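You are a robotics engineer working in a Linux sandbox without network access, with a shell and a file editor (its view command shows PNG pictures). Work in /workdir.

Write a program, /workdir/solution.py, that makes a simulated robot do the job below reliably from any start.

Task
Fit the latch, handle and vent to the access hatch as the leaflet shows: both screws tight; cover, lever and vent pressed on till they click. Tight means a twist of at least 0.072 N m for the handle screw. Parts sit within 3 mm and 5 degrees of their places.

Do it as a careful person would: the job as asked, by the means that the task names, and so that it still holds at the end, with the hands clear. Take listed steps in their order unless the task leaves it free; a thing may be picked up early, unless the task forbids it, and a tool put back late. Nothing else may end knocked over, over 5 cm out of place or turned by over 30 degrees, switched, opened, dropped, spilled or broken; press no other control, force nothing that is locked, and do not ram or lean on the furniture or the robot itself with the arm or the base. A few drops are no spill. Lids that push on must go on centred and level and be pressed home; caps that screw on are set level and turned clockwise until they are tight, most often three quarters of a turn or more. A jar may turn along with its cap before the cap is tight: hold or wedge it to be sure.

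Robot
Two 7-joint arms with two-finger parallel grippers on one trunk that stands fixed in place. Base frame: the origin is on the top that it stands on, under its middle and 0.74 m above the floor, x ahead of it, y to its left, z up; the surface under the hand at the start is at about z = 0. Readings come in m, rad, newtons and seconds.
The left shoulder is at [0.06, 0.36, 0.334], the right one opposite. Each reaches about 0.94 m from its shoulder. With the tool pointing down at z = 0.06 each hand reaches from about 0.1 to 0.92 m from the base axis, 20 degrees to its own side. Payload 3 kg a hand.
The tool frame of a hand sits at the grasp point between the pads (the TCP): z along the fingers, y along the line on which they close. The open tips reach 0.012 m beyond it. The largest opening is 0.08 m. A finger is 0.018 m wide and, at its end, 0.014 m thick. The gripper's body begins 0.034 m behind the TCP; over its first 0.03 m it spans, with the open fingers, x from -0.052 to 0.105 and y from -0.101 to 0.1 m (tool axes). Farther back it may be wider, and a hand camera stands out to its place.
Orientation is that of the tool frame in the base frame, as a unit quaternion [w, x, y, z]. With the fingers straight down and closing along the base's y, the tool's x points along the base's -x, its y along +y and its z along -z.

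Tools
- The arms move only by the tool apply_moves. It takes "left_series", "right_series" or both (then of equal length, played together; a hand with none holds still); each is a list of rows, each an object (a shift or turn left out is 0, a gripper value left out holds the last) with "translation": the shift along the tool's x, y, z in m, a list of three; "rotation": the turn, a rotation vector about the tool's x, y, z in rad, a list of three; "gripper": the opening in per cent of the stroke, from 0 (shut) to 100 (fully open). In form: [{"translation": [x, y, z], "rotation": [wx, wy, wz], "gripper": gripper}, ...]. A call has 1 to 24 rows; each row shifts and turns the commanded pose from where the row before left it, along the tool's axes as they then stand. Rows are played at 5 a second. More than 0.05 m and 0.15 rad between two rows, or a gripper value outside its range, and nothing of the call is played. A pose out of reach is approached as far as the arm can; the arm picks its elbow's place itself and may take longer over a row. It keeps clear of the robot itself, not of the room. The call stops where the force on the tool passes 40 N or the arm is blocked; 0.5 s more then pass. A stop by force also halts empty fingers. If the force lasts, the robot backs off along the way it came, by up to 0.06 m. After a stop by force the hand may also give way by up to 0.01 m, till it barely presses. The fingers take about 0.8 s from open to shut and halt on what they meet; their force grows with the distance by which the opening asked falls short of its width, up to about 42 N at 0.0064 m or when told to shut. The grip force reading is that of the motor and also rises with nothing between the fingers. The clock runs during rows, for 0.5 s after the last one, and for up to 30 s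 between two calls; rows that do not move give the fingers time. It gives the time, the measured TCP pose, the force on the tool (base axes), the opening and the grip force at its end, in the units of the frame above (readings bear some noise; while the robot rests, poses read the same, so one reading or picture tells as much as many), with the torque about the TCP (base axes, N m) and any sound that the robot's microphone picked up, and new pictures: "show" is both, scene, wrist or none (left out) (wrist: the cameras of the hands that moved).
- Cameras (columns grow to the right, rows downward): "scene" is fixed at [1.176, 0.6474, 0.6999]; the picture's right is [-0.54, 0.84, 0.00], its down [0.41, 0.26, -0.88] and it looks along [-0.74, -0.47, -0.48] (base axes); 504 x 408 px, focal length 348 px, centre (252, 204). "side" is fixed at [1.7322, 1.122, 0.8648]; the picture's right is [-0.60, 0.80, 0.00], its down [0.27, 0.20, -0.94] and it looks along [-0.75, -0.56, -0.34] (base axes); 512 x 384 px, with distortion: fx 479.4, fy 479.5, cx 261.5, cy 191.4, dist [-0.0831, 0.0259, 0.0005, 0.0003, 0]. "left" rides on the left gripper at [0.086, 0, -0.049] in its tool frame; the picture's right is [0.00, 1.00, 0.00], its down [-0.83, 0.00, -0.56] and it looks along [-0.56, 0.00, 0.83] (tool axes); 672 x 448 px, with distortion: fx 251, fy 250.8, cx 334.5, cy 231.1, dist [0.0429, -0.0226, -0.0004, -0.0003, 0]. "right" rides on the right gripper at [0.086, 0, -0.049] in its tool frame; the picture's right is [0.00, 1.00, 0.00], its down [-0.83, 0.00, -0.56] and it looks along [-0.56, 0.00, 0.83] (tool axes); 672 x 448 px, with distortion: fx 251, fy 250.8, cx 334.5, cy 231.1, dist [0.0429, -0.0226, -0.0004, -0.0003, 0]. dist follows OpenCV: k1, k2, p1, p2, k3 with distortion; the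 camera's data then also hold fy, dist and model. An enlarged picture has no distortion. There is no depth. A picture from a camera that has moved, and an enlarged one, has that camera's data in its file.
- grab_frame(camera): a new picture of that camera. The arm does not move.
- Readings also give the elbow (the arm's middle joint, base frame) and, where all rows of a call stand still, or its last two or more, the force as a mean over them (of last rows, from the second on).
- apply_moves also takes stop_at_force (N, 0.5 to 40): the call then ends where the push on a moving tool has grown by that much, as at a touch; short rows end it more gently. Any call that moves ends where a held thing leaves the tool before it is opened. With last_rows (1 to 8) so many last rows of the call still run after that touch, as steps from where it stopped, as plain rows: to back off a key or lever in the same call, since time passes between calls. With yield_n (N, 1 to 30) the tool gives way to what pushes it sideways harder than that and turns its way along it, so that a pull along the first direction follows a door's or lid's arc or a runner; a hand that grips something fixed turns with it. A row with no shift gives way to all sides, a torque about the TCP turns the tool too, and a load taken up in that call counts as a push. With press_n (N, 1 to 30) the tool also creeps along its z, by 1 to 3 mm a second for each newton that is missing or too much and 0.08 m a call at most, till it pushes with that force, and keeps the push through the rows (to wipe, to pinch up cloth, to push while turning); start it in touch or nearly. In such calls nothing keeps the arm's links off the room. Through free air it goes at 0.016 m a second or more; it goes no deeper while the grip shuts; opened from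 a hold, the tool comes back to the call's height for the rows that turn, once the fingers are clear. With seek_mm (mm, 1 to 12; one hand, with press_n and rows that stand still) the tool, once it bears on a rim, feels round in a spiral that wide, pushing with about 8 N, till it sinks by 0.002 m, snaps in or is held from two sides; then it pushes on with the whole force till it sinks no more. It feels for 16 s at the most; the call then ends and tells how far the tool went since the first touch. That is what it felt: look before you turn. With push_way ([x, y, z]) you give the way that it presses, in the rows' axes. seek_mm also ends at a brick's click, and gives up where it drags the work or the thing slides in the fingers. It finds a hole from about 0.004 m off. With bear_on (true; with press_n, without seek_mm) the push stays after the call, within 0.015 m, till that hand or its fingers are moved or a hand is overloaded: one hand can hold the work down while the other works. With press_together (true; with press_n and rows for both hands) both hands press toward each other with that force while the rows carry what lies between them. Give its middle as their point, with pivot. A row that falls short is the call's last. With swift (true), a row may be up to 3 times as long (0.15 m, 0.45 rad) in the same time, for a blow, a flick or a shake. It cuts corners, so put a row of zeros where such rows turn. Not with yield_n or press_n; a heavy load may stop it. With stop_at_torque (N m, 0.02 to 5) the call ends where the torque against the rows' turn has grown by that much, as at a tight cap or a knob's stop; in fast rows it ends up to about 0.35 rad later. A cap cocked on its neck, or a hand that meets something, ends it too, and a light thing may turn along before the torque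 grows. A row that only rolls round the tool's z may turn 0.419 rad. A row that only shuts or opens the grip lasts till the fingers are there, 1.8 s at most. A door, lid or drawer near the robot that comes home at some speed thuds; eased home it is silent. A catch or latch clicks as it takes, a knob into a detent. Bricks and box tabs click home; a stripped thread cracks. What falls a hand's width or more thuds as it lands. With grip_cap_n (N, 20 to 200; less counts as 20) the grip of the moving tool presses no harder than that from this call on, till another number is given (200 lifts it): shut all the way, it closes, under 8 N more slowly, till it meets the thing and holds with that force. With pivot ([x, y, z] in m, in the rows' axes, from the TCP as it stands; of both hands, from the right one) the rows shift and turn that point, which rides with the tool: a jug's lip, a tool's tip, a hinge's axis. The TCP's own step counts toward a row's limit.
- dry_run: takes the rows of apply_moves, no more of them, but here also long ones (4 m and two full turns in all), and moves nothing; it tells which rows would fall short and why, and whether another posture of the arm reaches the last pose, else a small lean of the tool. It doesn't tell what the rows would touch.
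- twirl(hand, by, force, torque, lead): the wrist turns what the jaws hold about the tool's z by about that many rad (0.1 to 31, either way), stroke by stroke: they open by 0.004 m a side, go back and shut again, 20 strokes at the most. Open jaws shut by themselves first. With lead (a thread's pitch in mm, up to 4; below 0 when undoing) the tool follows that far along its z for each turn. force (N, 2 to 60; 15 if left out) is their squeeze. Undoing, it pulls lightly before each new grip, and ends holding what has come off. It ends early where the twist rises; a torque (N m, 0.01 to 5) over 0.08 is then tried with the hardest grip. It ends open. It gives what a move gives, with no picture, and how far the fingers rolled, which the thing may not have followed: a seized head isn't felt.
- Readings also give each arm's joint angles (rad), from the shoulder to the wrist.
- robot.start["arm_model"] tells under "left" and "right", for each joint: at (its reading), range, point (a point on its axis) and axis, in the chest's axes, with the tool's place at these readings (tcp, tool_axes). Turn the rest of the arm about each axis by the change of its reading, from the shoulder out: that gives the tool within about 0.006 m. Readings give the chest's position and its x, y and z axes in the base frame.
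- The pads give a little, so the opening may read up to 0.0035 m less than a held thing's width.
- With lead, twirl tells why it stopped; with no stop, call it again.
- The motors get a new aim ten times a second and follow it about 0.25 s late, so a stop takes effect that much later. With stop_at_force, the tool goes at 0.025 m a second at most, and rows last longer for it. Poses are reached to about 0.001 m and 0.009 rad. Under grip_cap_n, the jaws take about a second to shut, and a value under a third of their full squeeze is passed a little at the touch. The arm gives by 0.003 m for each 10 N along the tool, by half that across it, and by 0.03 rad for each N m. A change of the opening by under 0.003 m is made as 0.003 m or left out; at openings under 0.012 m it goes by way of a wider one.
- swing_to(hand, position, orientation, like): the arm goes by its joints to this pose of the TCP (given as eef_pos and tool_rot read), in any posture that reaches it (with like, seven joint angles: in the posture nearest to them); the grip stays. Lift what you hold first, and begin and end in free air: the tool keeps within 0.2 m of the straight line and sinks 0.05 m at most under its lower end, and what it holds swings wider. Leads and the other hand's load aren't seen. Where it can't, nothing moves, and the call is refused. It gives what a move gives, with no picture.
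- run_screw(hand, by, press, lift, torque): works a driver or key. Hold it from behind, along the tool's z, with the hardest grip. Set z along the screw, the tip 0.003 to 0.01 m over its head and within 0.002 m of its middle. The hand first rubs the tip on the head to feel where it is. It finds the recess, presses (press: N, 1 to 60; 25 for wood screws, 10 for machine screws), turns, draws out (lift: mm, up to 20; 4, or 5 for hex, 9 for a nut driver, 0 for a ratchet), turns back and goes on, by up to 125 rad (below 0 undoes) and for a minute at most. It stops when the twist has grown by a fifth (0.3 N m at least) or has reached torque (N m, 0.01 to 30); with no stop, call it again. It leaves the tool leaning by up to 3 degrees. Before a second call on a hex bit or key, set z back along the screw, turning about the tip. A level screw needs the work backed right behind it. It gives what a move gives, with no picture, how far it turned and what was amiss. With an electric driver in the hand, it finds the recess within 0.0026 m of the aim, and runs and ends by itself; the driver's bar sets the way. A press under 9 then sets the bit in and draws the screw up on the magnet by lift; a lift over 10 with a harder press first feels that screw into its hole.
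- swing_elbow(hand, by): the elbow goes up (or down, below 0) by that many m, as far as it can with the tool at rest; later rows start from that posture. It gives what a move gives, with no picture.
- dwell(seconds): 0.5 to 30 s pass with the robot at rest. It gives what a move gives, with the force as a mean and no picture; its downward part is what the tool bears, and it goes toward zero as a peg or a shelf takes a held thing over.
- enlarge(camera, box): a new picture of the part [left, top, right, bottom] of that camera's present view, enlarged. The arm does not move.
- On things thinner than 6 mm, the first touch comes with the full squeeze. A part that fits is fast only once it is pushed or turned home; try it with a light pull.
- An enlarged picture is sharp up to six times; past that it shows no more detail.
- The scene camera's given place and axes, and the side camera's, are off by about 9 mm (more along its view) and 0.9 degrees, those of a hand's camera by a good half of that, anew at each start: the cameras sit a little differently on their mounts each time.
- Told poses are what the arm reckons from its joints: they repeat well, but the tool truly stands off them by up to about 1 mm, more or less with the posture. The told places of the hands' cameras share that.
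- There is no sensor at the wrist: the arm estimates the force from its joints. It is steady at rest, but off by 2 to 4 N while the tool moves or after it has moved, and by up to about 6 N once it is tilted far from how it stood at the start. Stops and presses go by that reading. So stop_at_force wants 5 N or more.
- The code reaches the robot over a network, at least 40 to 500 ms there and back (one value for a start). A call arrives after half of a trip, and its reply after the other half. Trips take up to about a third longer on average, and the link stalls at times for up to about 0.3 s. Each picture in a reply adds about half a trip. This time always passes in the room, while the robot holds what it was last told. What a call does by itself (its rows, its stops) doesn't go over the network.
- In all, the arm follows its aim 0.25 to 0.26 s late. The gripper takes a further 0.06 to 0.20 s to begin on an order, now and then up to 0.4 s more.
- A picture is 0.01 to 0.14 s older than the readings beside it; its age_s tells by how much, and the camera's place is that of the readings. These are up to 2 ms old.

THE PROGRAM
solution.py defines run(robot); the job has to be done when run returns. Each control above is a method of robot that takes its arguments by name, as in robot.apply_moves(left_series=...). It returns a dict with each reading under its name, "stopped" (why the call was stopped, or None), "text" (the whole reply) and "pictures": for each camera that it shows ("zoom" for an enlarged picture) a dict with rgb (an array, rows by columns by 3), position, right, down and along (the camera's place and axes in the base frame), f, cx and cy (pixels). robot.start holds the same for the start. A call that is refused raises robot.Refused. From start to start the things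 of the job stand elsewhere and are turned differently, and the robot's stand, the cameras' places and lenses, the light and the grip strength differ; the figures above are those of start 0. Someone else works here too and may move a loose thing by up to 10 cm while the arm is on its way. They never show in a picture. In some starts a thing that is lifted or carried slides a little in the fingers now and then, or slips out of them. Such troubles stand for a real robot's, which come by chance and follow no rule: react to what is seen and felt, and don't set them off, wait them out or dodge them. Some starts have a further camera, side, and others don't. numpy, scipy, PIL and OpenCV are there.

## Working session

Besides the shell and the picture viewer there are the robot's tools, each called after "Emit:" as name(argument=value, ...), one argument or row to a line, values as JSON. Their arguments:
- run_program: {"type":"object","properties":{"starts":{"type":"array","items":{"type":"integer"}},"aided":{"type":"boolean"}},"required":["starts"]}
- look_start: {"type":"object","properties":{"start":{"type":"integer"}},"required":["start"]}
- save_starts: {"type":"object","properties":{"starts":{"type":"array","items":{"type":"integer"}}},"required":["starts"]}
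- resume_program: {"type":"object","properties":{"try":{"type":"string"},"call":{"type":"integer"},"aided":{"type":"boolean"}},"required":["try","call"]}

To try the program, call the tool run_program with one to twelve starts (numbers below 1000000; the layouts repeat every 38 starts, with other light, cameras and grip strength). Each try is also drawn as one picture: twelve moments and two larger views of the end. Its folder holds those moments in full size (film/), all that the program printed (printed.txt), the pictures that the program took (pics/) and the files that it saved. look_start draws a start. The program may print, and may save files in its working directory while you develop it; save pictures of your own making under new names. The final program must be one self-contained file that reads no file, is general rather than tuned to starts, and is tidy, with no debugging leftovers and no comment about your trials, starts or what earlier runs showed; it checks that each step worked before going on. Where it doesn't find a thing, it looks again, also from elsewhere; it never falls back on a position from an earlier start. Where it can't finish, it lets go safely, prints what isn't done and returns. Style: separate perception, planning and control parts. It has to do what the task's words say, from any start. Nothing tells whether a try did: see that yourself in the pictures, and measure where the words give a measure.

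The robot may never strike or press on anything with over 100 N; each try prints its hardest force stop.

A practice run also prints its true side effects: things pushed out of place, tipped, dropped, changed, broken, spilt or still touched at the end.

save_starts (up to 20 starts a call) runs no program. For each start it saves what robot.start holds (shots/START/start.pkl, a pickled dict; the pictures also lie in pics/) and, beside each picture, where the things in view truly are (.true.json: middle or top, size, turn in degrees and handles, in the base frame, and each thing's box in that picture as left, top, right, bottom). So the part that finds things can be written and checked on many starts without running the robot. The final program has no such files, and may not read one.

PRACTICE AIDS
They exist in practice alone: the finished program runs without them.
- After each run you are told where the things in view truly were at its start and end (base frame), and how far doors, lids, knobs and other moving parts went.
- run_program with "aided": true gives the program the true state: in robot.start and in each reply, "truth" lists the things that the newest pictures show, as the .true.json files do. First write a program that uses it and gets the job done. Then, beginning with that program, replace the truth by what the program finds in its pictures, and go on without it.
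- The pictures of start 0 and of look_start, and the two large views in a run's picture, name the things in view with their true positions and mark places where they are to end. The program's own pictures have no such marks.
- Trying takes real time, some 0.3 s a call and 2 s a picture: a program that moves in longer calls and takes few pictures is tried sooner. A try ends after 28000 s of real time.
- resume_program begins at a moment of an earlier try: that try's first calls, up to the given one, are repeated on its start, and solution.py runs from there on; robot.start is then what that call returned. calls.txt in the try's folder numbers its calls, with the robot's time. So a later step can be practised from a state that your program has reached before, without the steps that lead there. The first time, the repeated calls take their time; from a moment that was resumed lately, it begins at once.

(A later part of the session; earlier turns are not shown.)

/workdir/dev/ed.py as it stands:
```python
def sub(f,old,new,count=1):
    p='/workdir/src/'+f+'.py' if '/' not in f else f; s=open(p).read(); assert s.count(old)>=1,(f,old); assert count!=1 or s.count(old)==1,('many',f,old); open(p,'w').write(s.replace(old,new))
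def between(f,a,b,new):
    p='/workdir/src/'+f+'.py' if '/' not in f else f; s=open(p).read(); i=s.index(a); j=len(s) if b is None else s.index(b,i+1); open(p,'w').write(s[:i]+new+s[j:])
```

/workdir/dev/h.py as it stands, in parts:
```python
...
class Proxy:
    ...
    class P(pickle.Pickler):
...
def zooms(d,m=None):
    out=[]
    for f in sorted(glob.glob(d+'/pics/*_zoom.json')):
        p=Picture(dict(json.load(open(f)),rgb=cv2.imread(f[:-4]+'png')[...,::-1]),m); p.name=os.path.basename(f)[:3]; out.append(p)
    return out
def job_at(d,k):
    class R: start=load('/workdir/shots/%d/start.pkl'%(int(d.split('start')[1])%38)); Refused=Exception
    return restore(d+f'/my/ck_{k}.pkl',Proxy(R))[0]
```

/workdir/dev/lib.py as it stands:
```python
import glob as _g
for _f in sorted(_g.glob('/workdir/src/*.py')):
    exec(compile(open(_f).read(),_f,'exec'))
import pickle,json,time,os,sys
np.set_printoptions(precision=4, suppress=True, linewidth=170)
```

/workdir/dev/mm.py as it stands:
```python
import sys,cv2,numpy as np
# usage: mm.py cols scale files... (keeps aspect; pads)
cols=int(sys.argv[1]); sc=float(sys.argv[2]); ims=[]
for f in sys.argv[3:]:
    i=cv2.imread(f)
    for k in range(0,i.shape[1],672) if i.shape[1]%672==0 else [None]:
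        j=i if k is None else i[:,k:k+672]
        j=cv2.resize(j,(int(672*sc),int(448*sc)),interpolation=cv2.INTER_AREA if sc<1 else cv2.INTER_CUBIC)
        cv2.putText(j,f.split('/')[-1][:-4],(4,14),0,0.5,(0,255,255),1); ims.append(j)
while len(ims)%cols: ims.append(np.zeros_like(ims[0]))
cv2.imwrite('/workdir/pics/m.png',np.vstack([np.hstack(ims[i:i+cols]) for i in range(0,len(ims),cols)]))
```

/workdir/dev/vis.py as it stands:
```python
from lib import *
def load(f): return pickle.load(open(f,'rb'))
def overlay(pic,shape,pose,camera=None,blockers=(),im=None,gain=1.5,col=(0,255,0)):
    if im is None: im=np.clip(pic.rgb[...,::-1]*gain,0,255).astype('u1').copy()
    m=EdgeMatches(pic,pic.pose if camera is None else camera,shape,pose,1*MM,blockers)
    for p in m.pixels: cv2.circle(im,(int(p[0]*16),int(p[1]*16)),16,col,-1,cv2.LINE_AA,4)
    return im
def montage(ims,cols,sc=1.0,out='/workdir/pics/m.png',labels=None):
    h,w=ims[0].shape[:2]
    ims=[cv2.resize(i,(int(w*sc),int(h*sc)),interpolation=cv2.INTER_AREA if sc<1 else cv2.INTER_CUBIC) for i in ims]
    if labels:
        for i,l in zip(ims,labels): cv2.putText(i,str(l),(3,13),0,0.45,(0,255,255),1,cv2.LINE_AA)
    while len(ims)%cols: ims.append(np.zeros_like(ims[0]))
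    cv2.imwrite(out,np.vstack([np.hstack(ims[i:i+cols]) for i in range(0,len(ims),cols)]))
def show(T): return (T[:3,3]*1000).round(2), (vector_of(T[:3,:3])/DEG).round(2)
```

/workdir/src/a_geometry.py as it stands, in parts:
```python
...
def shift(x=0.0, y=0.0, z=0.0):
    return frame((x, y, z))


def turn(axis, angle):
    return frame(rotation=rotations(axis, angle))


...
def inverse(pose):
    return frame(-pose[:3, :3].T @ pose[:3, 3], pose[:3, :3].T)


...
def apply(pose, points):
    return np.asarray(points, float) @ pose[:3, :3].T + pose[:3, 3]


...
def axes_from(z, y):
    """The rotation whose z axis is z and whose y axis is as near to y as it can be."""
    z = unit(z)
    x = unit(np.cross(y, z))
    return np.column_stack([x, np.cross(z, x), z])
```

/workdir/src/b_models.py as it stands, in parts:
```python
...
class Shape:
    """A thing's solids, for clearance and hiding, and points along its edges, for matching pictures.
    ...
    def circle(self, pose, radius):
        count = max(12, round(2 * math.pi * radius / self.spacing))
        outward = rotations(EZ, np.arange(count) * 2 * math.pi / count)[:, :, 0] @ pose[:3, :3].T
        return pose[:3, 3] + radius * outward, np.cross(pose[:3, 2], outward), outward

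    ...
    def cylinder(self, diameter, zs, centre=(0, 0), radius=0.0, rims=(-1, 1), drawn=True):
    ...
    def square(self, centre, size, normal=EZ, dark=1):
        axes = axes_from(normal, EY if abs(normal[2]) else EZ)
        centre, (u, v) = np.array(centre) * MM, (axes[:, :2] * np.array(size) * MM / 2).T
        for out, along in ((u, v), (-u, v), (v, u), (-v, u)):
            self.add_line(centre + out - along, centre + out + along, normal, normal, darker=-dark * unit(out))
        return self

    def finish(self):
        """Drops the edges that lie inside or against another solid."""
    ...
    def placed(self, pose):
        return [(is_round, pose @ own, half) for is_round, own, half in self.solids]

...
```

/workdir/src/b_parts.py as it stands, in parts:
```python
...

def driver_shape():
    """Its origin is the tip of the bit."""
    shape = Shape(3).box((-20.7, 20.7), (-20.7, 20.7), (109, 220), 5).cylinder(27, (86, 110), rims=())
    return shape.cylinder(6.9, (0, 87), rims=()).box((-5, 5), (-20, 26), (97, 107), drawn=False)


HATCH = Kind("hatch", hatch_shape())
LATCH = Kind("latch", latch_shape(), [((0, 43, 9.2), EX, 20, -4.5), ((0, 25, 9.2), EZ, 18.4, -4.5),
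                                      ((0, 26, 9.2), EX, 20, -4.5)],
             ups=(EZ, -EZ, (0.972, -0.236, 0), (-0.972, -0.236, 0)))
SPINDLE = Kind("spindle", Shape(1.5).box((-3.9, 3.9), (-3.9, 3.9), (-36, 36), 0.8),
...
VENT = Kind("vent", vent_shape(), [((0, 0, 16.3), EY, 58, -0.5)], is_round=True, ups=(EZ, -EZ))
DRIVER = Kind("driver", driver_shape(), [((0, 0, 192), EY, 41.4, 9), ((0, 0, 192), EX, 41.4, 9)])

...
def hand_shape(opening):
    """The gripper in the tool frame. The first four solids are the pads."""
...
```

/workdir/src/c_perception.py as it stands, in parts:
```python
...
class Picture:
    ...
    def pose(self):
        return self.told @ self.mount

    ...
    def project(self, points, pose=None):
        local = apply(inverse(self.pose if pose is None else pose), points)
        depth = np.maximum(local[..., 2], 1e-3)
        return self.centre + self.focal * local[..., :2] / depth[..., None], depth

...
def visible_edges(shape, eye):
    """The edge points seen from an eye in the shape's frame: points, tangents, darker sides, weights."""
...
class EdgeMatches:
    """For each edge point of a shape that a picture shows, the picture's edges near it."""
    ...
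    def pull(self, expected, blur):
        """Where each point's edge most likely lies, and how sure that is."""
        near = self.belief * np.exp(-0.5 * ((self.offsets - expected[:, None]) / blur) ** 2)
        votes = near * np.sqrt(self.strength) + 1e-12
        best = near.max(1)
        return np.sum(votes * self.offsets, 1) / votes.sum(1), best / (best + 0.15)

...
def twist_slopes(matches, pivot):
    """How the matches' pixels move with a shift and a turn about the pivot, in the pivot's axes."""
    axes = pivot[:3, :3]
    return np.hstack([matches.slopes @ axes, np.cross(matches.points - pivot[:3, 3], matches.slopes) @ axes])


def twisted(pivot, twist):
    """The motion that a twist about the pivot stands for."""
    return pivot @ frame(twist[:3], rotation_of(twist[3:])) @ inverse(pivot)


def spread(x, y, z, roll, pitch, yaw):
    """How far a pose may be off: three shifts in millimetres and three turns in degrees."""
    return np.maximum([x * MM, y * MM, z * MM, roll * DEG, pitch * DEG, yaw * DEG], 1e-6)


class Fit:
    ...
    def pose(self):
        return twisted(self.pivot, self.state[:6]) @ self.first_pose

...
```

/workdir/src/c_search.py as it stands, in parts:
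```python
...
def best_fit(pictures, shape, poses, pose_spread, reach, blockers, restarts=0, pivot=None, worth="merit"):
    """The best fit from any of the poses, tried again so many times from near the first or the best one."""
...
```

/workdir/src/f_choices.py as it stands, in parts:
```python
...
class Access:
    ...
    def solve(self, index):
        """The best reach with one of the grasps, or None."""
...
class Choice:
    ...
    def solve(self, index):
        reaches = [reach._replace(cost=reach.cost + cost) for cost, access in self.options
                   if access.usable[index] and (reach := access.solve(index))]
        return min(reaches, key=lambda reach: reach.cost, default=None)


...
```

Emit:
resume_program(
  try="027_start85",
  call=270,
  aided=true,
)

```text
start 85: the program ran to its end; ended at 608 s after 59 calls; force stops 0; side effects: hatch rack power is still touched; picture: runs/028_start85/film.png
truly, at the start (base frame, m): access hatch middle [0.558, 0.077, 0.029], turned 174.0 degrees; tubular latch middle [0.516, 0.277, 0.009], turned -85.0 degrees; square spindle middle [0.261, 0.212, 0.04], turned 180.0 degrees; spring cassette middle [0.612, 0.288, 0.005], turned -168.0 degrees; inner rose plate middle [0.739, 0.189, 0.005], turned -89.0 degrees; handle screw middle [0.4, 0.25, 0.003], turned 82.0 degrees; rose cover middle [0.782, 0.066, 0.008], turned 91.0 degrees; lever handle middle [0.334, 0.293, 0.034], turned -90.0 degrees; round vent middle [0.789, 0.29, 0.011], turned 48.0 degrees; access hatch leaflet middle [0.526, -0.111, 0.203], turned -180.0 degrees; electric cross screwdriver middle [0.293, 0.091, 0.159], turned 180.0 degrees; heating manifold leaflet middle [0.522, -0.331, 0.203],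 turned 0.0 degrees; trim sleeve middle [0.93, 0.07, 0.021], turned 180.0 degrees; flow knob middle [0.93, 0.16, 0.013], turned 180.0 degrees
truly, at the end (base frame, m): access hatch middle [0.558, 0.077, 0.029], turned 174.0 degrees; tubular latch middle [0.503, 0.152, 0.031], turned 175.0 degrees; square spindle middle [0.5, 0.127, 0.054], turned 175.0 degrees; inner rose plate middle [0.501, 0.126, 0.057], turned 175.0 degrees; handle screw middle [0.481, 0.127, 0.057], turned -20.0 degrees; handle screw middle [0.515, 0.133, 0.065], turned -162.0 degrees; rose cover middle [0.782, 0.066, 0.008], turned 91.0 degrees; lever handle middle [0.334, 0.293, 0.034], turned -90.0 degrees; round vent middle [0.789, 0.29, 0.011], turned 48.0 degrees; electric cross screwdriver middle [0.555, 0.042, 0.247], turned 0.0 degrees; way bar (green end pushed in: it drives in; red: o middle [0.555, 0.037, 0.197], slid to 0.005 (shut -0.005, open 0.005); electric cross screwdriver shaft middle [0.555, 0.042, 0.143], turned to 0.0 degrees (shut 0.0, open 360.0); access hatch leaflet middle [0.526, -0.111, 0.203], turned -180.0 degrees; heating manifold leaflet middle [0.522, -0.331, 0.203], turned 0.0 degrees
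truly, parts that move: way bar (green end pushed in: it drives in; red: o slides from -5 (shut) to 5 (open) mm: 5 at the start, 5 to 5 on the way, 5 at the end; electric cross screwdriver shaft turns from 0 (shut) to 360 (open) degrees: 0 at the start, 0 to 0 on the way, 0 at the end
start ['electric cross screwdriver: [292, 89, 159] yaw 180.0 tilt 1 z [0.092, 0.226]', 'handle screw: [481, 127, 57] yaw -20.0 tilt 0 z [0.044, 0.07]', 'handle screw: [515, 133, 65] yaw -162.0 tilt 83 z [0.058, 0.072]']
taken ['electric cross screwdriver: [292, 88, 239] yaw 180.0 tilt 1 z [0.171, 0.306]', 'handle screw: [481, 127, 57] yaw -20.0 tilt 0 z [0.044, 0.07]', 'handle screw: [515, 133, 65] yaw -162.0 tilt 83 z [0.058, 0.072]']
tool [290.7 87.2 281.9][-179.1 0.4 -0.9] driver [289.9 90.4 86.6][1.0 0.4 -0.2] held [-0.6 0.1 195.4][179.9 -0.0 1.6]
yaw0 ['electric cross screwdriver: [557, 42, 247] yaw 180.0 tilt 0 z [0.18, 0.314]', 'handle screw: [481, 127, 57] yaw -20.0 tilt 0 z [0.044, 0.07]', 'handle screw: [515, 133, 65] yaw -162.0 tilt 83 z [0.058, 0.072]']
  est centre [555.8 42.0 247.9] tool [555.7 41.6 290.6][-179.9 0.2 -0.2]
yaw1 ['electric cross screwdriver: [556, 43, 246] yaw -120.0 tilt 0 z [0.179, 0.314]', 'handle screw: [481, 127, 57] yaw -20.0 tilt 0 z [0.044, 0.07]', 'handle screw: [515, 133, 65] yaw -162.0 tilt 83 z [0.058, 0.072]']
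  est centre [554.9 41.7 247.5] tool [555.1 41.8 289.7][-155.9 -89.3 -0.1]
yaw2 ['electric cross screwdriver: [555, 43, 247] yaw -60.0 tilt 0 z [0.18, 0.314]', 'handle screw: [481, 127, 57] yaw -20.0 tilt 0 z [0.044, 0.07]', 'handle screw: [515, 133, 65] yaw -162.0 tilt 83 z [0.058, 0.072]']
  est centre [555.0 41.5 247.9] tool [555.3 42.0 290.0][-90.1 -155.7 0.2]
yaw3 ['electric cross screwdriver: [555, 42, 247] yaw 0.0 tilt 0 z [0.18, 0.314]', 'handle screw: [481, 127, 57] yaw -20.0 tilt 0 z [0.044, 0.07]', 'handle screw: [515, 133, 65] yaw -162.0 tilt 83 z [0.058, 0.072]']
  est centre [555.8 42.2 247.2] tool [555.3 42.2 290.5][-0.1 179.9 0.1]
```

```bash
cd /workdir; python3 dev/mm.py 3 0.85 runs/028_start85/my/stand?.png runs/028_start85/my/body[01].png runs/028_start85/my/tip[0-3].png
```

```text
(no output)
```

View /workdir/pics/m.png

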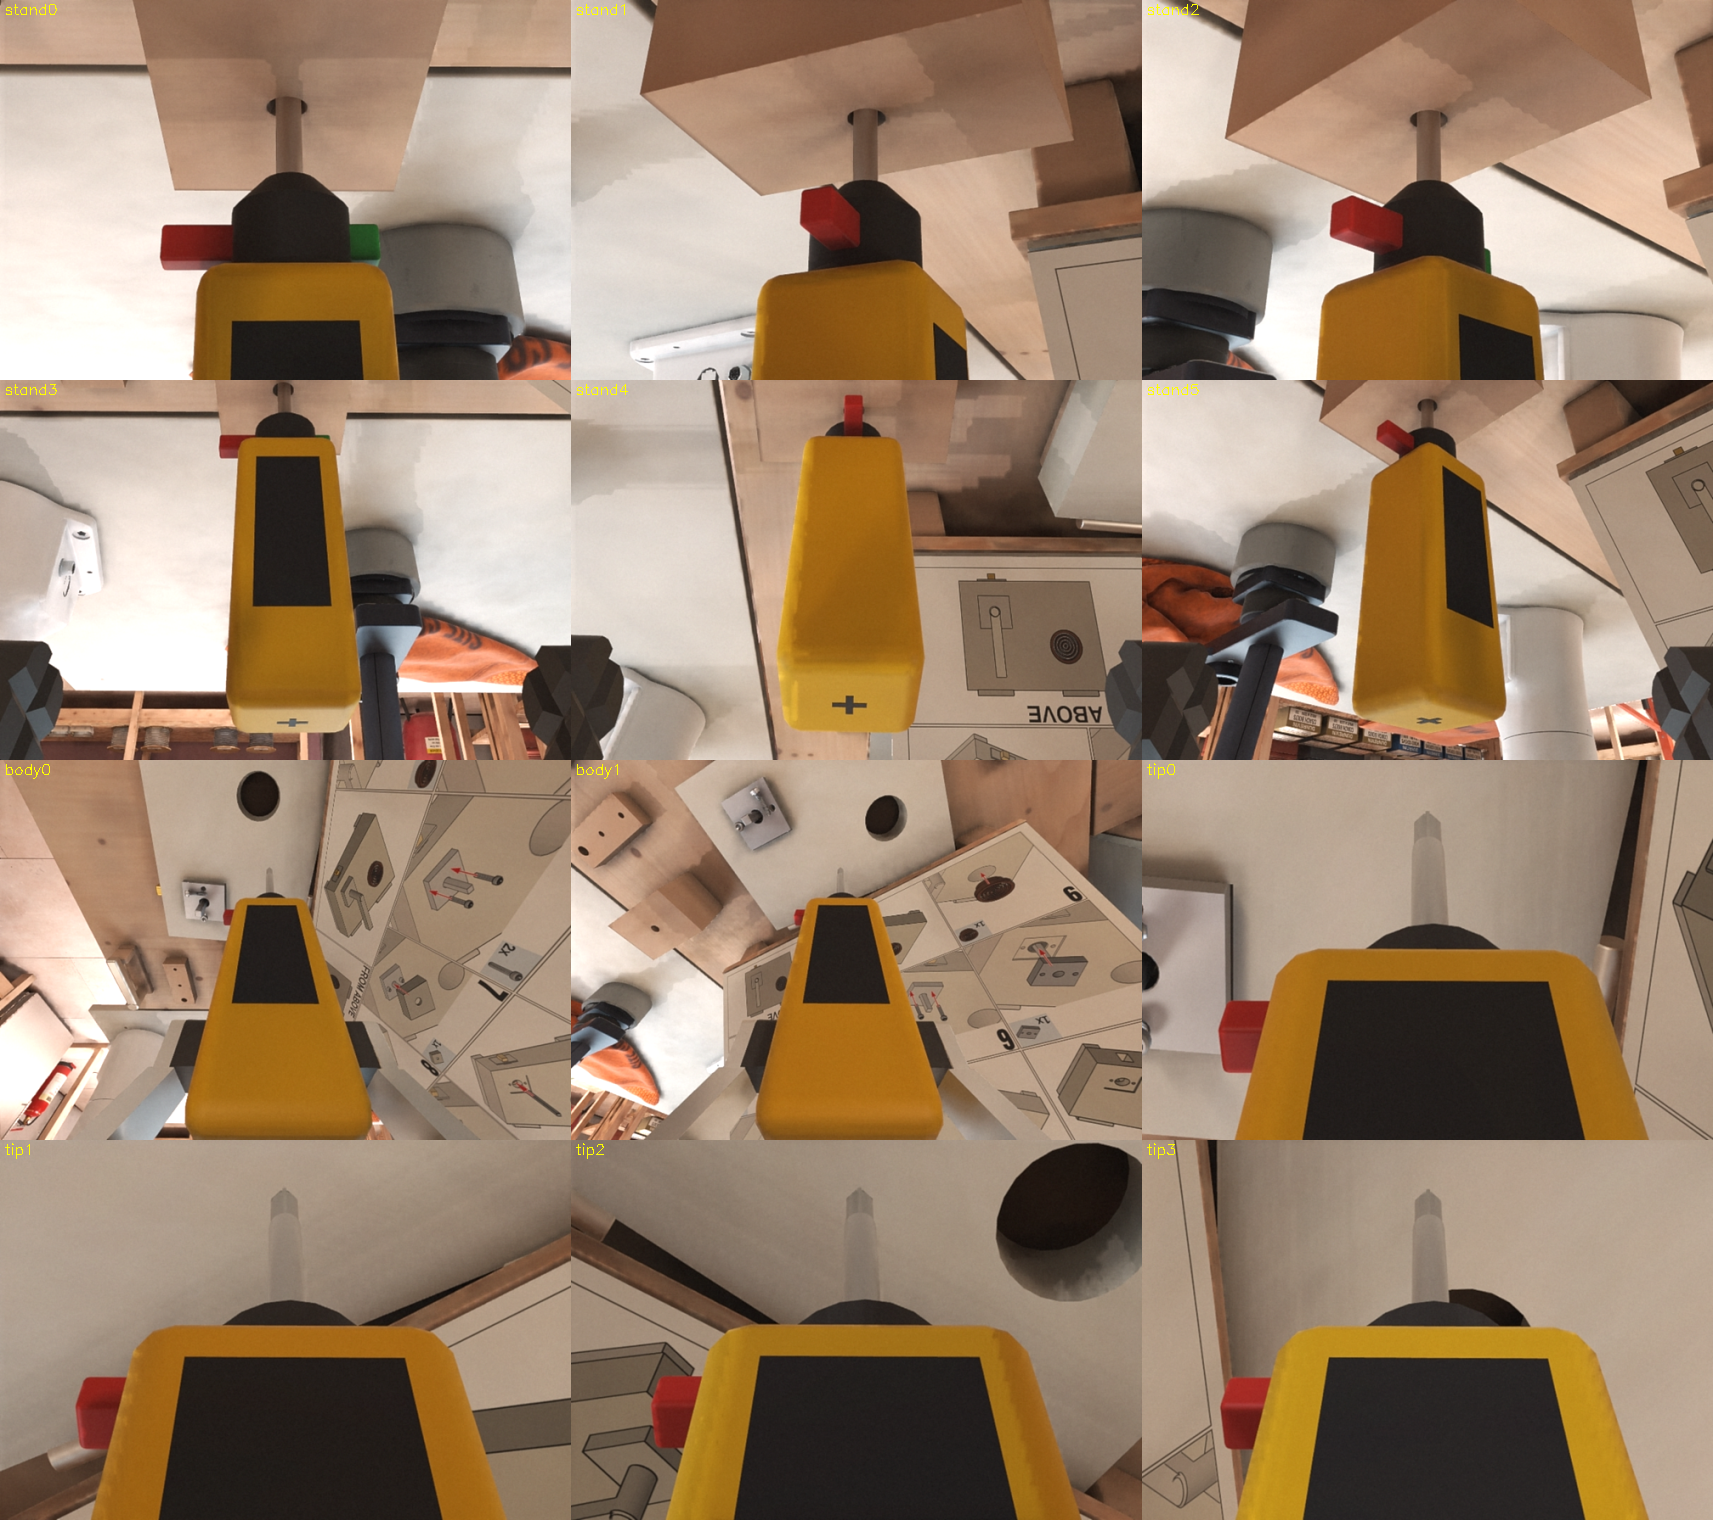

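```bash
cd /workdir/dev; cat > t37.py <<'E'
import lib
from h import *
from scipy.optimize import least_squares
d='/workdir/runs/028_start85/my/'
job=job_at('/workdir/runs/028_start85','x'); w=job.world; hand=job.hand
S=[load(d+'stand%d.pkl'%i) for i in range(6)]
H=[load(d+n+'%d.pkl'%i) for i in range(4) for n in('body','tip')]
names='w r z0 z1 pw p0 p1 cd c0 sd'.split()
P0=np.array([21,5,110,220,14.5,120,185,27,92,6.6])
def shape_of(P):
    w,r,z0,z1,pw,p0,p1,cd,c0,sd=P
    s=Shape(3); s.spacing=1e9
    s=Shape(3).box((-w,w),(-w,w),(z0,z1),r).cylinder(cd,(c0,z0+1),rims=()).cylinder(sd,(8,87),rims=())
    s.cylinder(13,(86,c0+1),drawn=False).box((-3,3),(-20,30),(97,107),drawn=False)
    for side in(1,-1): s.square((side*w,0,(p0+p1)/2),(2*pw,p1-p0) if abs(axes_from(side*EX,EZ)[1,0])>.5 else (p1-p0,2*pw),side*EX)
    return s
A=w.bench@DRIVER_IN_HOLDER; B=hand.load[1]
def poses(x): return [A@twisted(shift(z=.15),x[:6])]*6+[p.tool@B@twisted(shift(z=.15),x[6:12]) for p in H]
def cams(x): return [p.pose@twisted(np.eye(4),x[12+6*i:18+6*i]) for i,p in enumerate(S)]+[p.pose for p in H]
x=np.zeros(48); P=P0.copy(); pics=S+H
sig=np.r_[spread(3,3,0.01,2,2,4),spread(3,3,3,3,3,3),np.tile(Fit.ARM_ERROR,6)]
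for reach in (3,2,1,0.6,0.4):
    rows=[];res=[];wts=[]
    sh=shape_of(P).finish()
    for i,(p,T,C) in enumerate(zip(pics,poses(x),cams(x))):
        m=EdgeMatches(p,C,sh,T,reach*MM,[])
        tgt,sure=m.pull(np.zeros(len(m.points)),max(reach*MM*m.scale/2,1))
        J=np.zeros((len(tgt),48+len(P)))
        J[:,(0 if i<6 else 6):][:,:6]=twist_slopes(m,T@shift(z=.15))
        if i<6: J[:,12+6*i:18+6*i]=-twist_slopes(m,C)
        eye=apply(inverse(T),C[:3,3]); loc=apply(inverse(T),m.points)
        for j in range(len(P)):
            Q=P.copy(); Q[j]+=0.02; v=visible_edges(shape_of(Q).finish(),eye)[0]
            near=v[np.linalg.norm(loc[:,None]-v,axis=2).argmin(1)]-loc; near[np.linalg.norm(near,axis=1)>0.1*MM]=0
            J[:,48+j]=np.sum((near@T[:3,:3].T)*m.slopes,1)/0.02
        rows.append(J);res.append(tgt);wts.append(sure*m.weights*(0.3 if i>=6 else 1)/(0.15*MM*m.scale+0.3)**2*0.2)
    J=np.vstack(rows);r=np.concatenate(res);W=np.concatenate(wts)
    K=np.r_[sig**-2.,np.full(len(P),1/9)]
    I=J.T@(J*W[:,None])+np.diag(K)
    st=np.linalg.solve(I,J.T@(W*r)-K*np.r_[x,P-P0]); x+=st[:48]; P+=st[48:]
    print(reach,dict(zip(names,P.round(2).tolist())),'rms',np.sqrt((W*r*r).sum()/W.sum()).round(2))
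print(np.sqrt(np.diag(np.linalg.inv(I)))[48:].round(2))
print('stand',show(inverse(w.bench)@poses(x)[0]),'held',show(inverse(H[0].tool)@poses(x)[6]@turn(EX,np.pi)))
sh=shape_of(P).finish()
ims=[overlay(p,sh,T,C,gain=1.3) for p,T,C in zip(pics,poses(x),cams(x))]
for im,p,T in list(zip(ims,pics,poses(x)))[6:]:
    for z in (0,0.005,0.01): q=p.project(apply(T,(0,0,z)))[0]; cv2.circle(im,(int(q[0]*16),int(q[1]*16)),24,(0,0,255),-1,cv2.LINE_AA,4)
montage([ims[i] for i in(0,1,3,5,6,7)],3,0.9)
E
python3 t37.py
```

```text
3 {'w': 20.93, 'r': 6.48, 'z0': 109.4, 'z1': 220.67, 'pw': 13.89, 'p0': 119.28, 'p1': 184.79, 'cd': 28.07, 'c0': 92.0, 'sd': 6.64} rms 3.57
2 {'w': 20.95, 'r': 6.48, 'z0': 109.43, 'z1': 220.35, 'pw': 13.38, 'p0': 119.17, 'p1': 184.26, 'cd': 28.53, 'c0': 92.0, 'sd': 6.82} rms 2.16
1 {'w': 20.93, 'r': 6.52, 'z0': 109.29, 'z1': 220.35, 'pw': 12.99, 'p0': 119.05, 'p1': 184.22, 'cd': 28.63, 'c0': 92.0, 'sd': 6.83} rms 1.14
0.6 {'w': 20.95, 'r': 6.65, 'z0': 109.2, 'z1': 220.45, 'pw': 12.94, 'p0': 119.04, 'p1': 184.27, 'cd': 28.6, 'c0': 92.0, 'sd': 6.77} rms 0.68
0.4 {'w': 20.95, 'r': 6.67, 'z0': 109.21, 'z1': 220.53, 'pw': 12.93, 'p0': 118.95, 'p1': 184.23, 'cd': 28.59, 'c0': 92.0, 'sd': 6.75} rms 0.61
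[0.08 0.33 0.3  0.23 0.06 0.31 0.33 0.33 3.   0.13]
stand (array([ 0.37, -0.22,  6.02]), array([ 0.71, -0.44, -0.6 ])) held (array([ -0.71,  -0.17, 194.07]), array([ 0.06, -0.58, -0.1 ]))
```

View /workdir/pics/m.png

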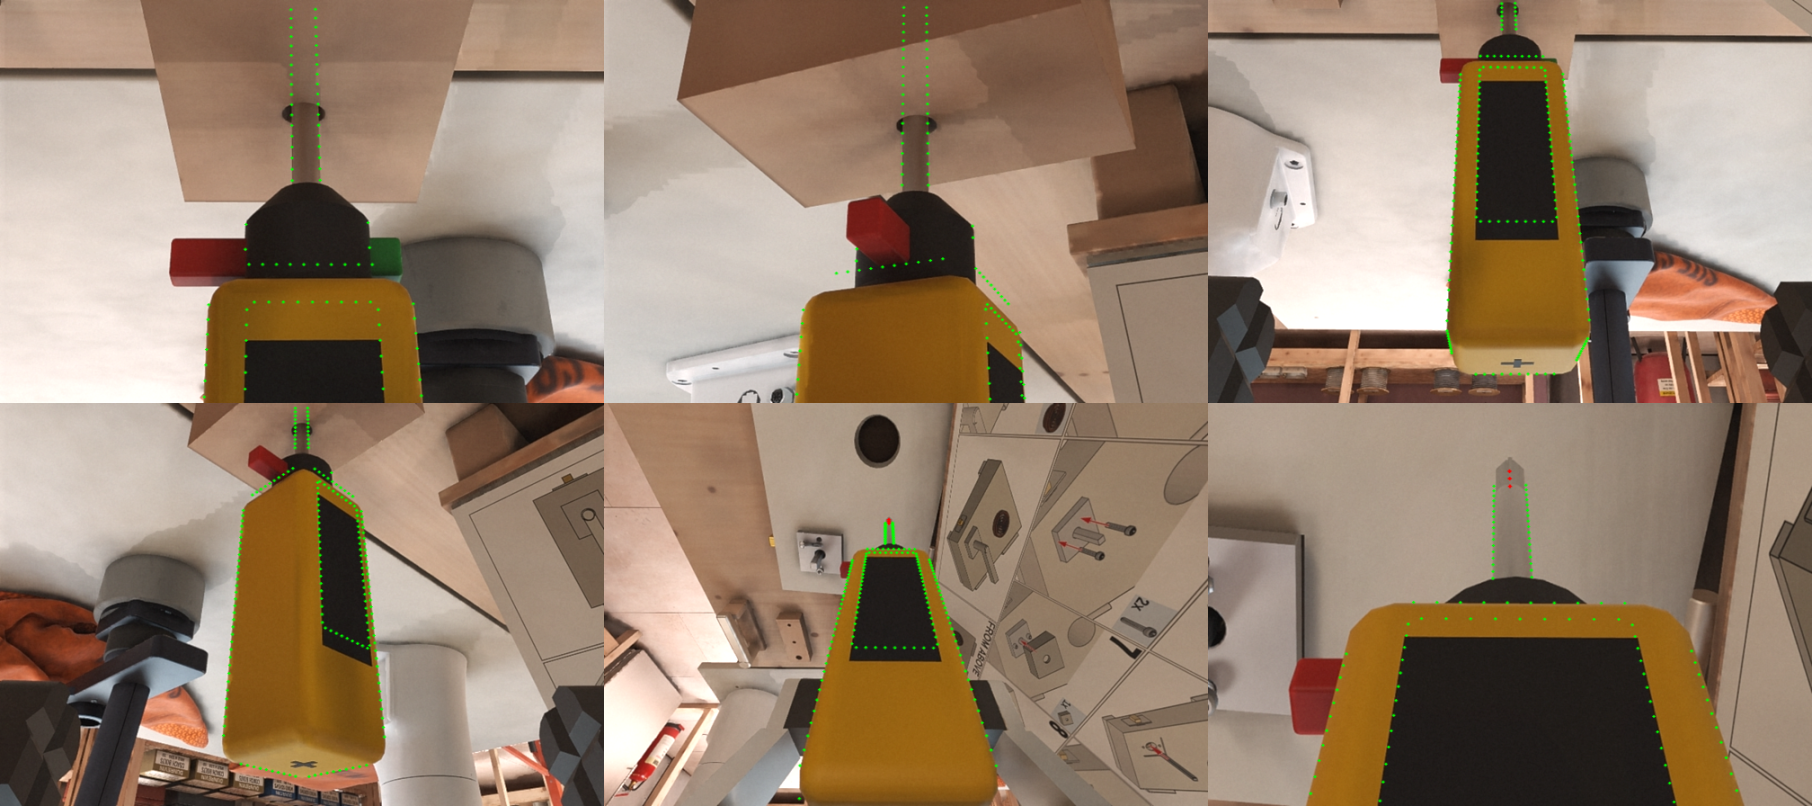

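```bash
cd /workdir/dev; sed -i 's/P0=np.array(\[21,5,110,220,14.5,120,185,27,92,6.6\])/P0=np.array([21,6,114,220,13,128,192,28.6,97,6.6])/; s/for reach in (3,2,1,0.6,0.4)/for reach in (5,4,3,2,1,0.6,0.4)/; s/cylinder(cd,(c0,z0+1),rims=())/cylinder(cd,(c0,z0+1),rims=(-1,))/' t37.py; python3 t37.py
```

```text
5 {'w': 20.79, 'r': 6.86, 'z0': 112.74, 'z1': 220.86, 'pw': 13.17, 'p0': 126.78, 'p1': 191.24, 'cd': 28.12, 'c0': 95.66, 'sd': 6.01} rms 3.77
4 {'w': 20.96, 'r': 7.6, 'z0': 112.29, 'z1': 221.15, 'pw': 12.96, 'p0': 126.59, 'p1': 190.98, 'cd': 28.17, 'c0': 94.93, 'sd': 6.11} rms 1.81
3 {'w': 21.03, 'r': 7.6, 'z0': 112.12, 'z1': 221.2, 'pw': 12.91, 'p0': 126.62, 'p1': 190.79, 'cd': 28.18, 'c0': 94.57, 'sd': 6.4} rms 1.12
2 {'w': 20.94, 'r': 6.85, 'z0': 112.26, 'z1': 220.97, 'pw': 12.9, 'p0': 126.61, 'p1': 190.62, 'cd': 28.38, 'c0': 94.49, 'sd': 6.69} rms 0.85
1 {'w': 20.88, 'r': 6.34, 'z0': 112.45, 'z1': 220.78, 'pw': 12.91, 'p0': 126.55, 'p1': 190.58, 'cd': 28.59, 'c0': 94.53, 'sd': 6.77} rms 0.54
0.6 {'w': 20.87, 'r': 6.28, 'z0': 112.47, 'z1': 220.75, 'pw': 12.91, 'p0': 126.54, 'p1': 190.55, 'cd': 28.58, 'c0': 94.51, 'sd': 6.75} rms 0.46
0.4 {'w': 20.86, 'r': 6.24, 'z0': 112.49, 'z1': 220.74, 'pw': 12.91, 'p0': 126.53, 'p1': 190.54, 'cd': 28.57, 'c0': 94.52, 'sd': 6.74} rms 0.44
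[0.07 0.3  0.28 0.21 0.06 0.26 0.24 0.23 0.31 0.13]
stand (array([ 0.41, -0.1 ,  6.02]), array([ 0.73, -0.43, -0.6 ])) held (array([  0.74,  -0.21, 195.91]), array([ 0.06, -0.14, -0.06]))
```

View /workdir/pics/m.png

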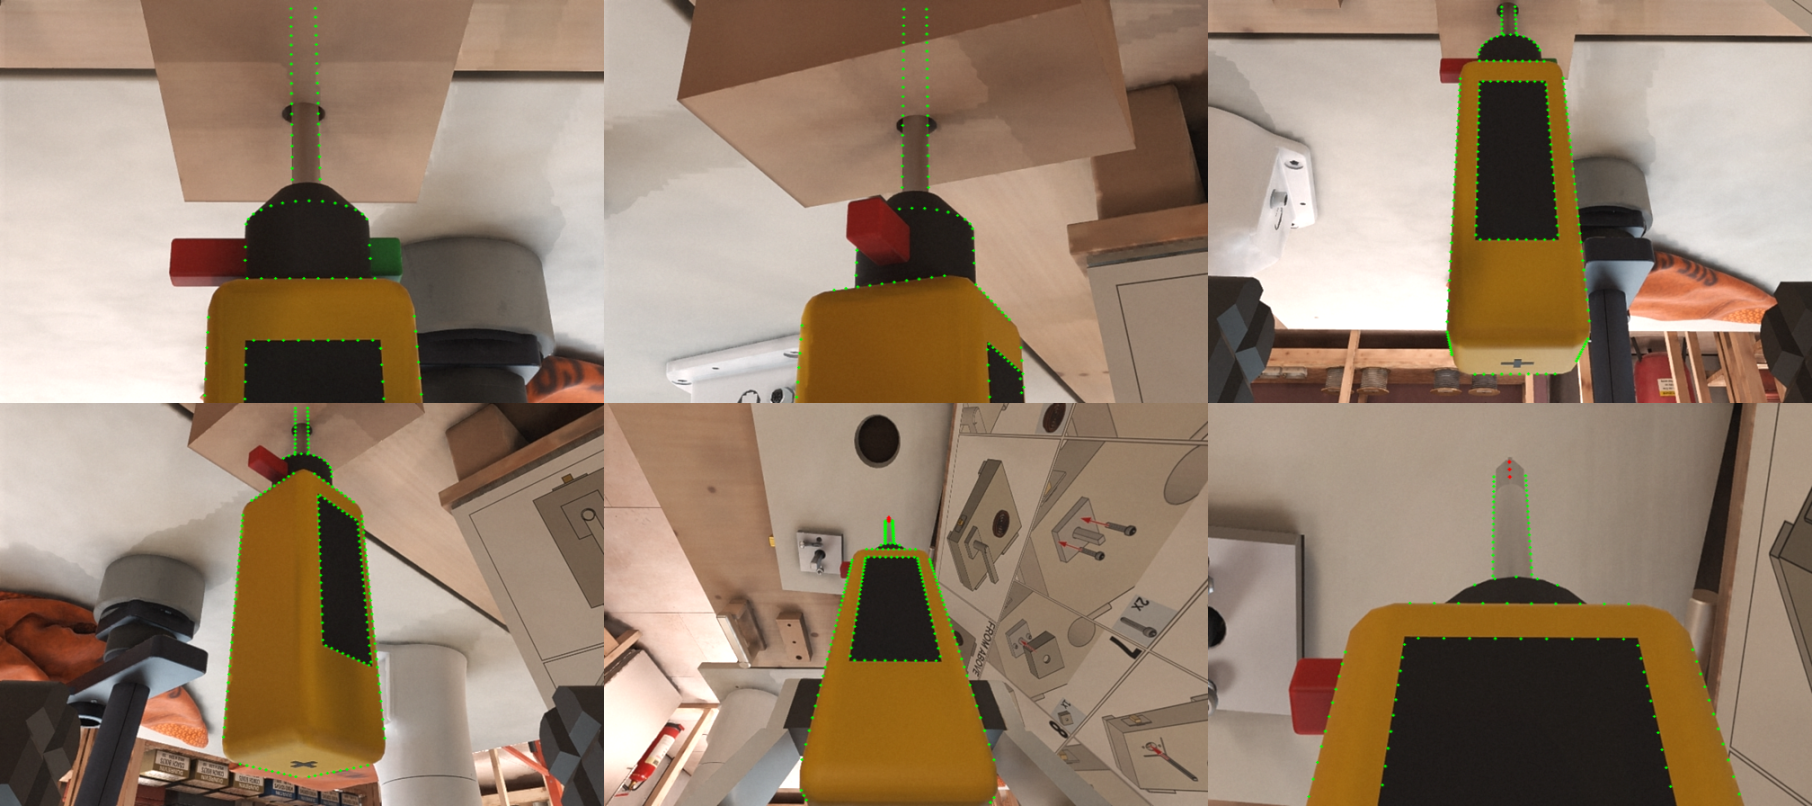

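```bash
cd /workdir/dev; cat > e1.py <<'E'
from ed import *
between('b_parts','def driver_shape','HATCH = Kind','''def driver_shape():
    """Its origin is the tip of the bit."""
    shape = Shape(3).box((-20.9, 20.9), (-20.9, 20.9), (112.5, 220.7), 6.2).cylinder(28.6, (94.5, 113), rims=(-1,))
    for side in (1, -1):
        shape.square((20.9 * side, 0, 158.5), (25.8, 64), side * EX)
    shape.cylinder(6.7, (0, 87), rims=()).cylinder(18, (86, 95), drawn=False)
    return shape.box((-3, 3), (-21, 31), (99, 110), drawn=False)


''')
sub('b_parts','[((0, 0, 192), EY, 41.4, 9), ((0, 0, 192), EX, 41.4, 9)]','[((0, 0, 192), EY, 41.8, 9)]')
E
python3 e1.py; cat > t38.py <<'E'
import lib
from h import *
f=open('/workdir/runs/027_start85/log.pkl','rb')
while True:
    try: n,name,k,r=pickle.load(f)
    except EOFError: break
    if n in(292,339): print({a:b for a,b in r.items() if a!='text' and not a.startswith('right')}); print(r['text'][-400:])
for run in('027_start77','027_start85'):
    d='/workdir/runs/'+run; job=job_at(d,8); hand=job.hand
    for p in zooms(d,hand.mount):
        y=np.mean((p.tones[...,1]-np.median(p.tones[...,1])>0.75)&(p.tones[...,2]>0.3))
        if y<0.08 or p.focal>420: continue
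        tool=p.told@inverse(hand.told_mount); p.in_the_way=hand_shape(0.042).placed(tool)[:9]
        if tool[2,2]>-0.99: continue
        fit=best_fit([p],DRIVER.shape,[tool@hand.load[1]],spread(1,.3,.7,.5,1,1),4*MM,[],4,tool)
        if fit.score>0.5: print(run,p.name,round(p.focal),'s%.2f'%fit.score,show(inverse(tool)@fit.pose@turn(EX,np.pi)@turn(EZ,np.pi*(( inverse(tool)@fit.pose)[0,0]<0))))
E
python3 t38.py
```

```text
{'stopped': 'the twist has grown', 't': 607.4, 'left_eef_pos': [0.4825, 0.1286, 0.2585], 'left_tool_rot': [0.001, 0.963, 0.27, 0.006], 'left_wrist_force': [-2.8, -0.2, -3.7], 'left_ft_torque': [-0.05, -0.39, 0.07], 'left_finger_gap': 0.042, 'left_grasp_force': 38.4, 'left_joint angles': [0.506, -0.105, -0.003, 2.4, -0.01, 0.836, -2.086], 'left_elbow': [0.1031, 0.3371, 0.6569], 'chest position': [-0.0002, 0.0001, 0.3341], 'chest axes': [[1.0, 0.0, -0.0001], [0.0, 1.0, 0.0], [0.0001, 0.0, 1.0]], 'heard': 'click', 'turned': 0.0}
right_wrist_force: [-0.4, -0.4, -0.6]
right_ft_torque: [0.04, 0.13, -0.01]
right_finger_gap: 0.08
right_grasp_force: 0.1
right_joint angles: [-0.527, -0.785, 0.031, 2.323, 0.021, 1.604, -0.003]
right_elbow: [-0.0811, -0.2751, 0.6161]
chest position: [-0.0002, 0.0001, 0.3341]
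chest axes: [[1.0, 0.0, -0.0001], [0.0, 1.0, 0.0], [0.0001, 0.0, 1.0]]
heard: click
turned: 0.0
stopped: the twist has grown
{'stopped': None, 't': 725.2, 'left_eef_pos': [0.5007, 0.1249, 0.0811], 'left_tool_rot': [-0.001, 0.999, -0.047, 0.001], 'left_wrist_force': [-12.6, 5.4, 27.4], 'left_ft_torque': [0.11, -0.11, -0.06], 'left_finger_gap': 0.0296, 'left_grasp_force': 0.4, 'left_joint angles': [0.408, 0.332, 0.073, 2.395, -0.063, 0.415, -2.7], 'left_elbow': [0.2241, 0.2831, 0.6061], "left joints allow a turn about the tool's z of": [1.571, -5.585], 'chest position': [-0.0003, 0.0001, 0.3341], 'chest axes': [[1.0, 0.0, 0.0005], [0.0, 1.0, 0.0001], [-0.0005, -0.0001, 1.0]], 'heard': 'snap'}
-0.4, -0.5]
right_ft_torque: [0.02, 0.2, -0.04]
right_finger_gap: 0.08
right_grasp_force: 0.2
right_joint angles: [-0.527, -0.785, 0.031, 2.323, 0.019, 1.604, -0.002]
right_elbow: [-0.0818, -0.275, 0.616]
left joints allow a turn about the tool's z of: [1.571, -5.585]
chest position: [-0.0003, 0.0001, 0.3341]
chest axes: [[1.0, 0.0, 0.0005], [0.0, 1.0, 0.0001], [-0.0005, -0.0001, 1.0]]
heard: snap
027_start77 336 288 s0.91 (array([ -2.67,  -2.77, 196.06]), array([ 0.77, -0.66,  0.1 ]))
027_start77 339 294 s0.86 (array([ -2.69,  -2.96, 196.08]), array([ 0.83, -0.64,  0.23]))
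027_start77 342 295 s0.88 (array([ -2.7 ,  -2.79, 196.11]), array([ 0.79, -0.63,  0.14]))
027_start77 350 295 s0.87 (array([ -0.29,   0.02, 196.  ]), array([-0.02,  0.03,  0.05]))
027_start77 353 293 s0.87 (array([ -0.19,   0.31, 195.98]), array([-0.1 ,  0.04, -0.15]))
027_start77 360 293 s0.90 (array([  0.25,   0.62, 195.95]), array([-0.2 ,  0.17,  0.  ]))
027_start77 369 292 s0.91 (array([  0.15,   0.49, 195.92]), array([-0.17,  0.14,  0.01]))
027_start85 332 266 s0.92 (array([ -2.84,   0.24, 195.61]), array([-0.05, -0.76, -0.03]))
027_start85 335 272 s0.85 (array([ -2.78,   0.4 , 195.63]), array([-0.09, -0.75, -0.19]))
027_start85 338 273 s0.85 (array([ -2.68,   0.43, 195.66]), array([-0.1 , -0.72, -0.16]))
027_start85 346 273 s0.89 (array([ -5.73,  -0.42, 195.67]), array([ 0.14, -1.62,  0.01]))
027_start85 349 276 s0.89 (array([ -5.76,  -0.2 , 195.7 ]), array([ 0.08, -1.62, -0.15]))
027_start85 356 277 s0.92 (array([-10.12,  -0.2 , 195.52]), array([ 0.07, -2.89, -0.05]))
```

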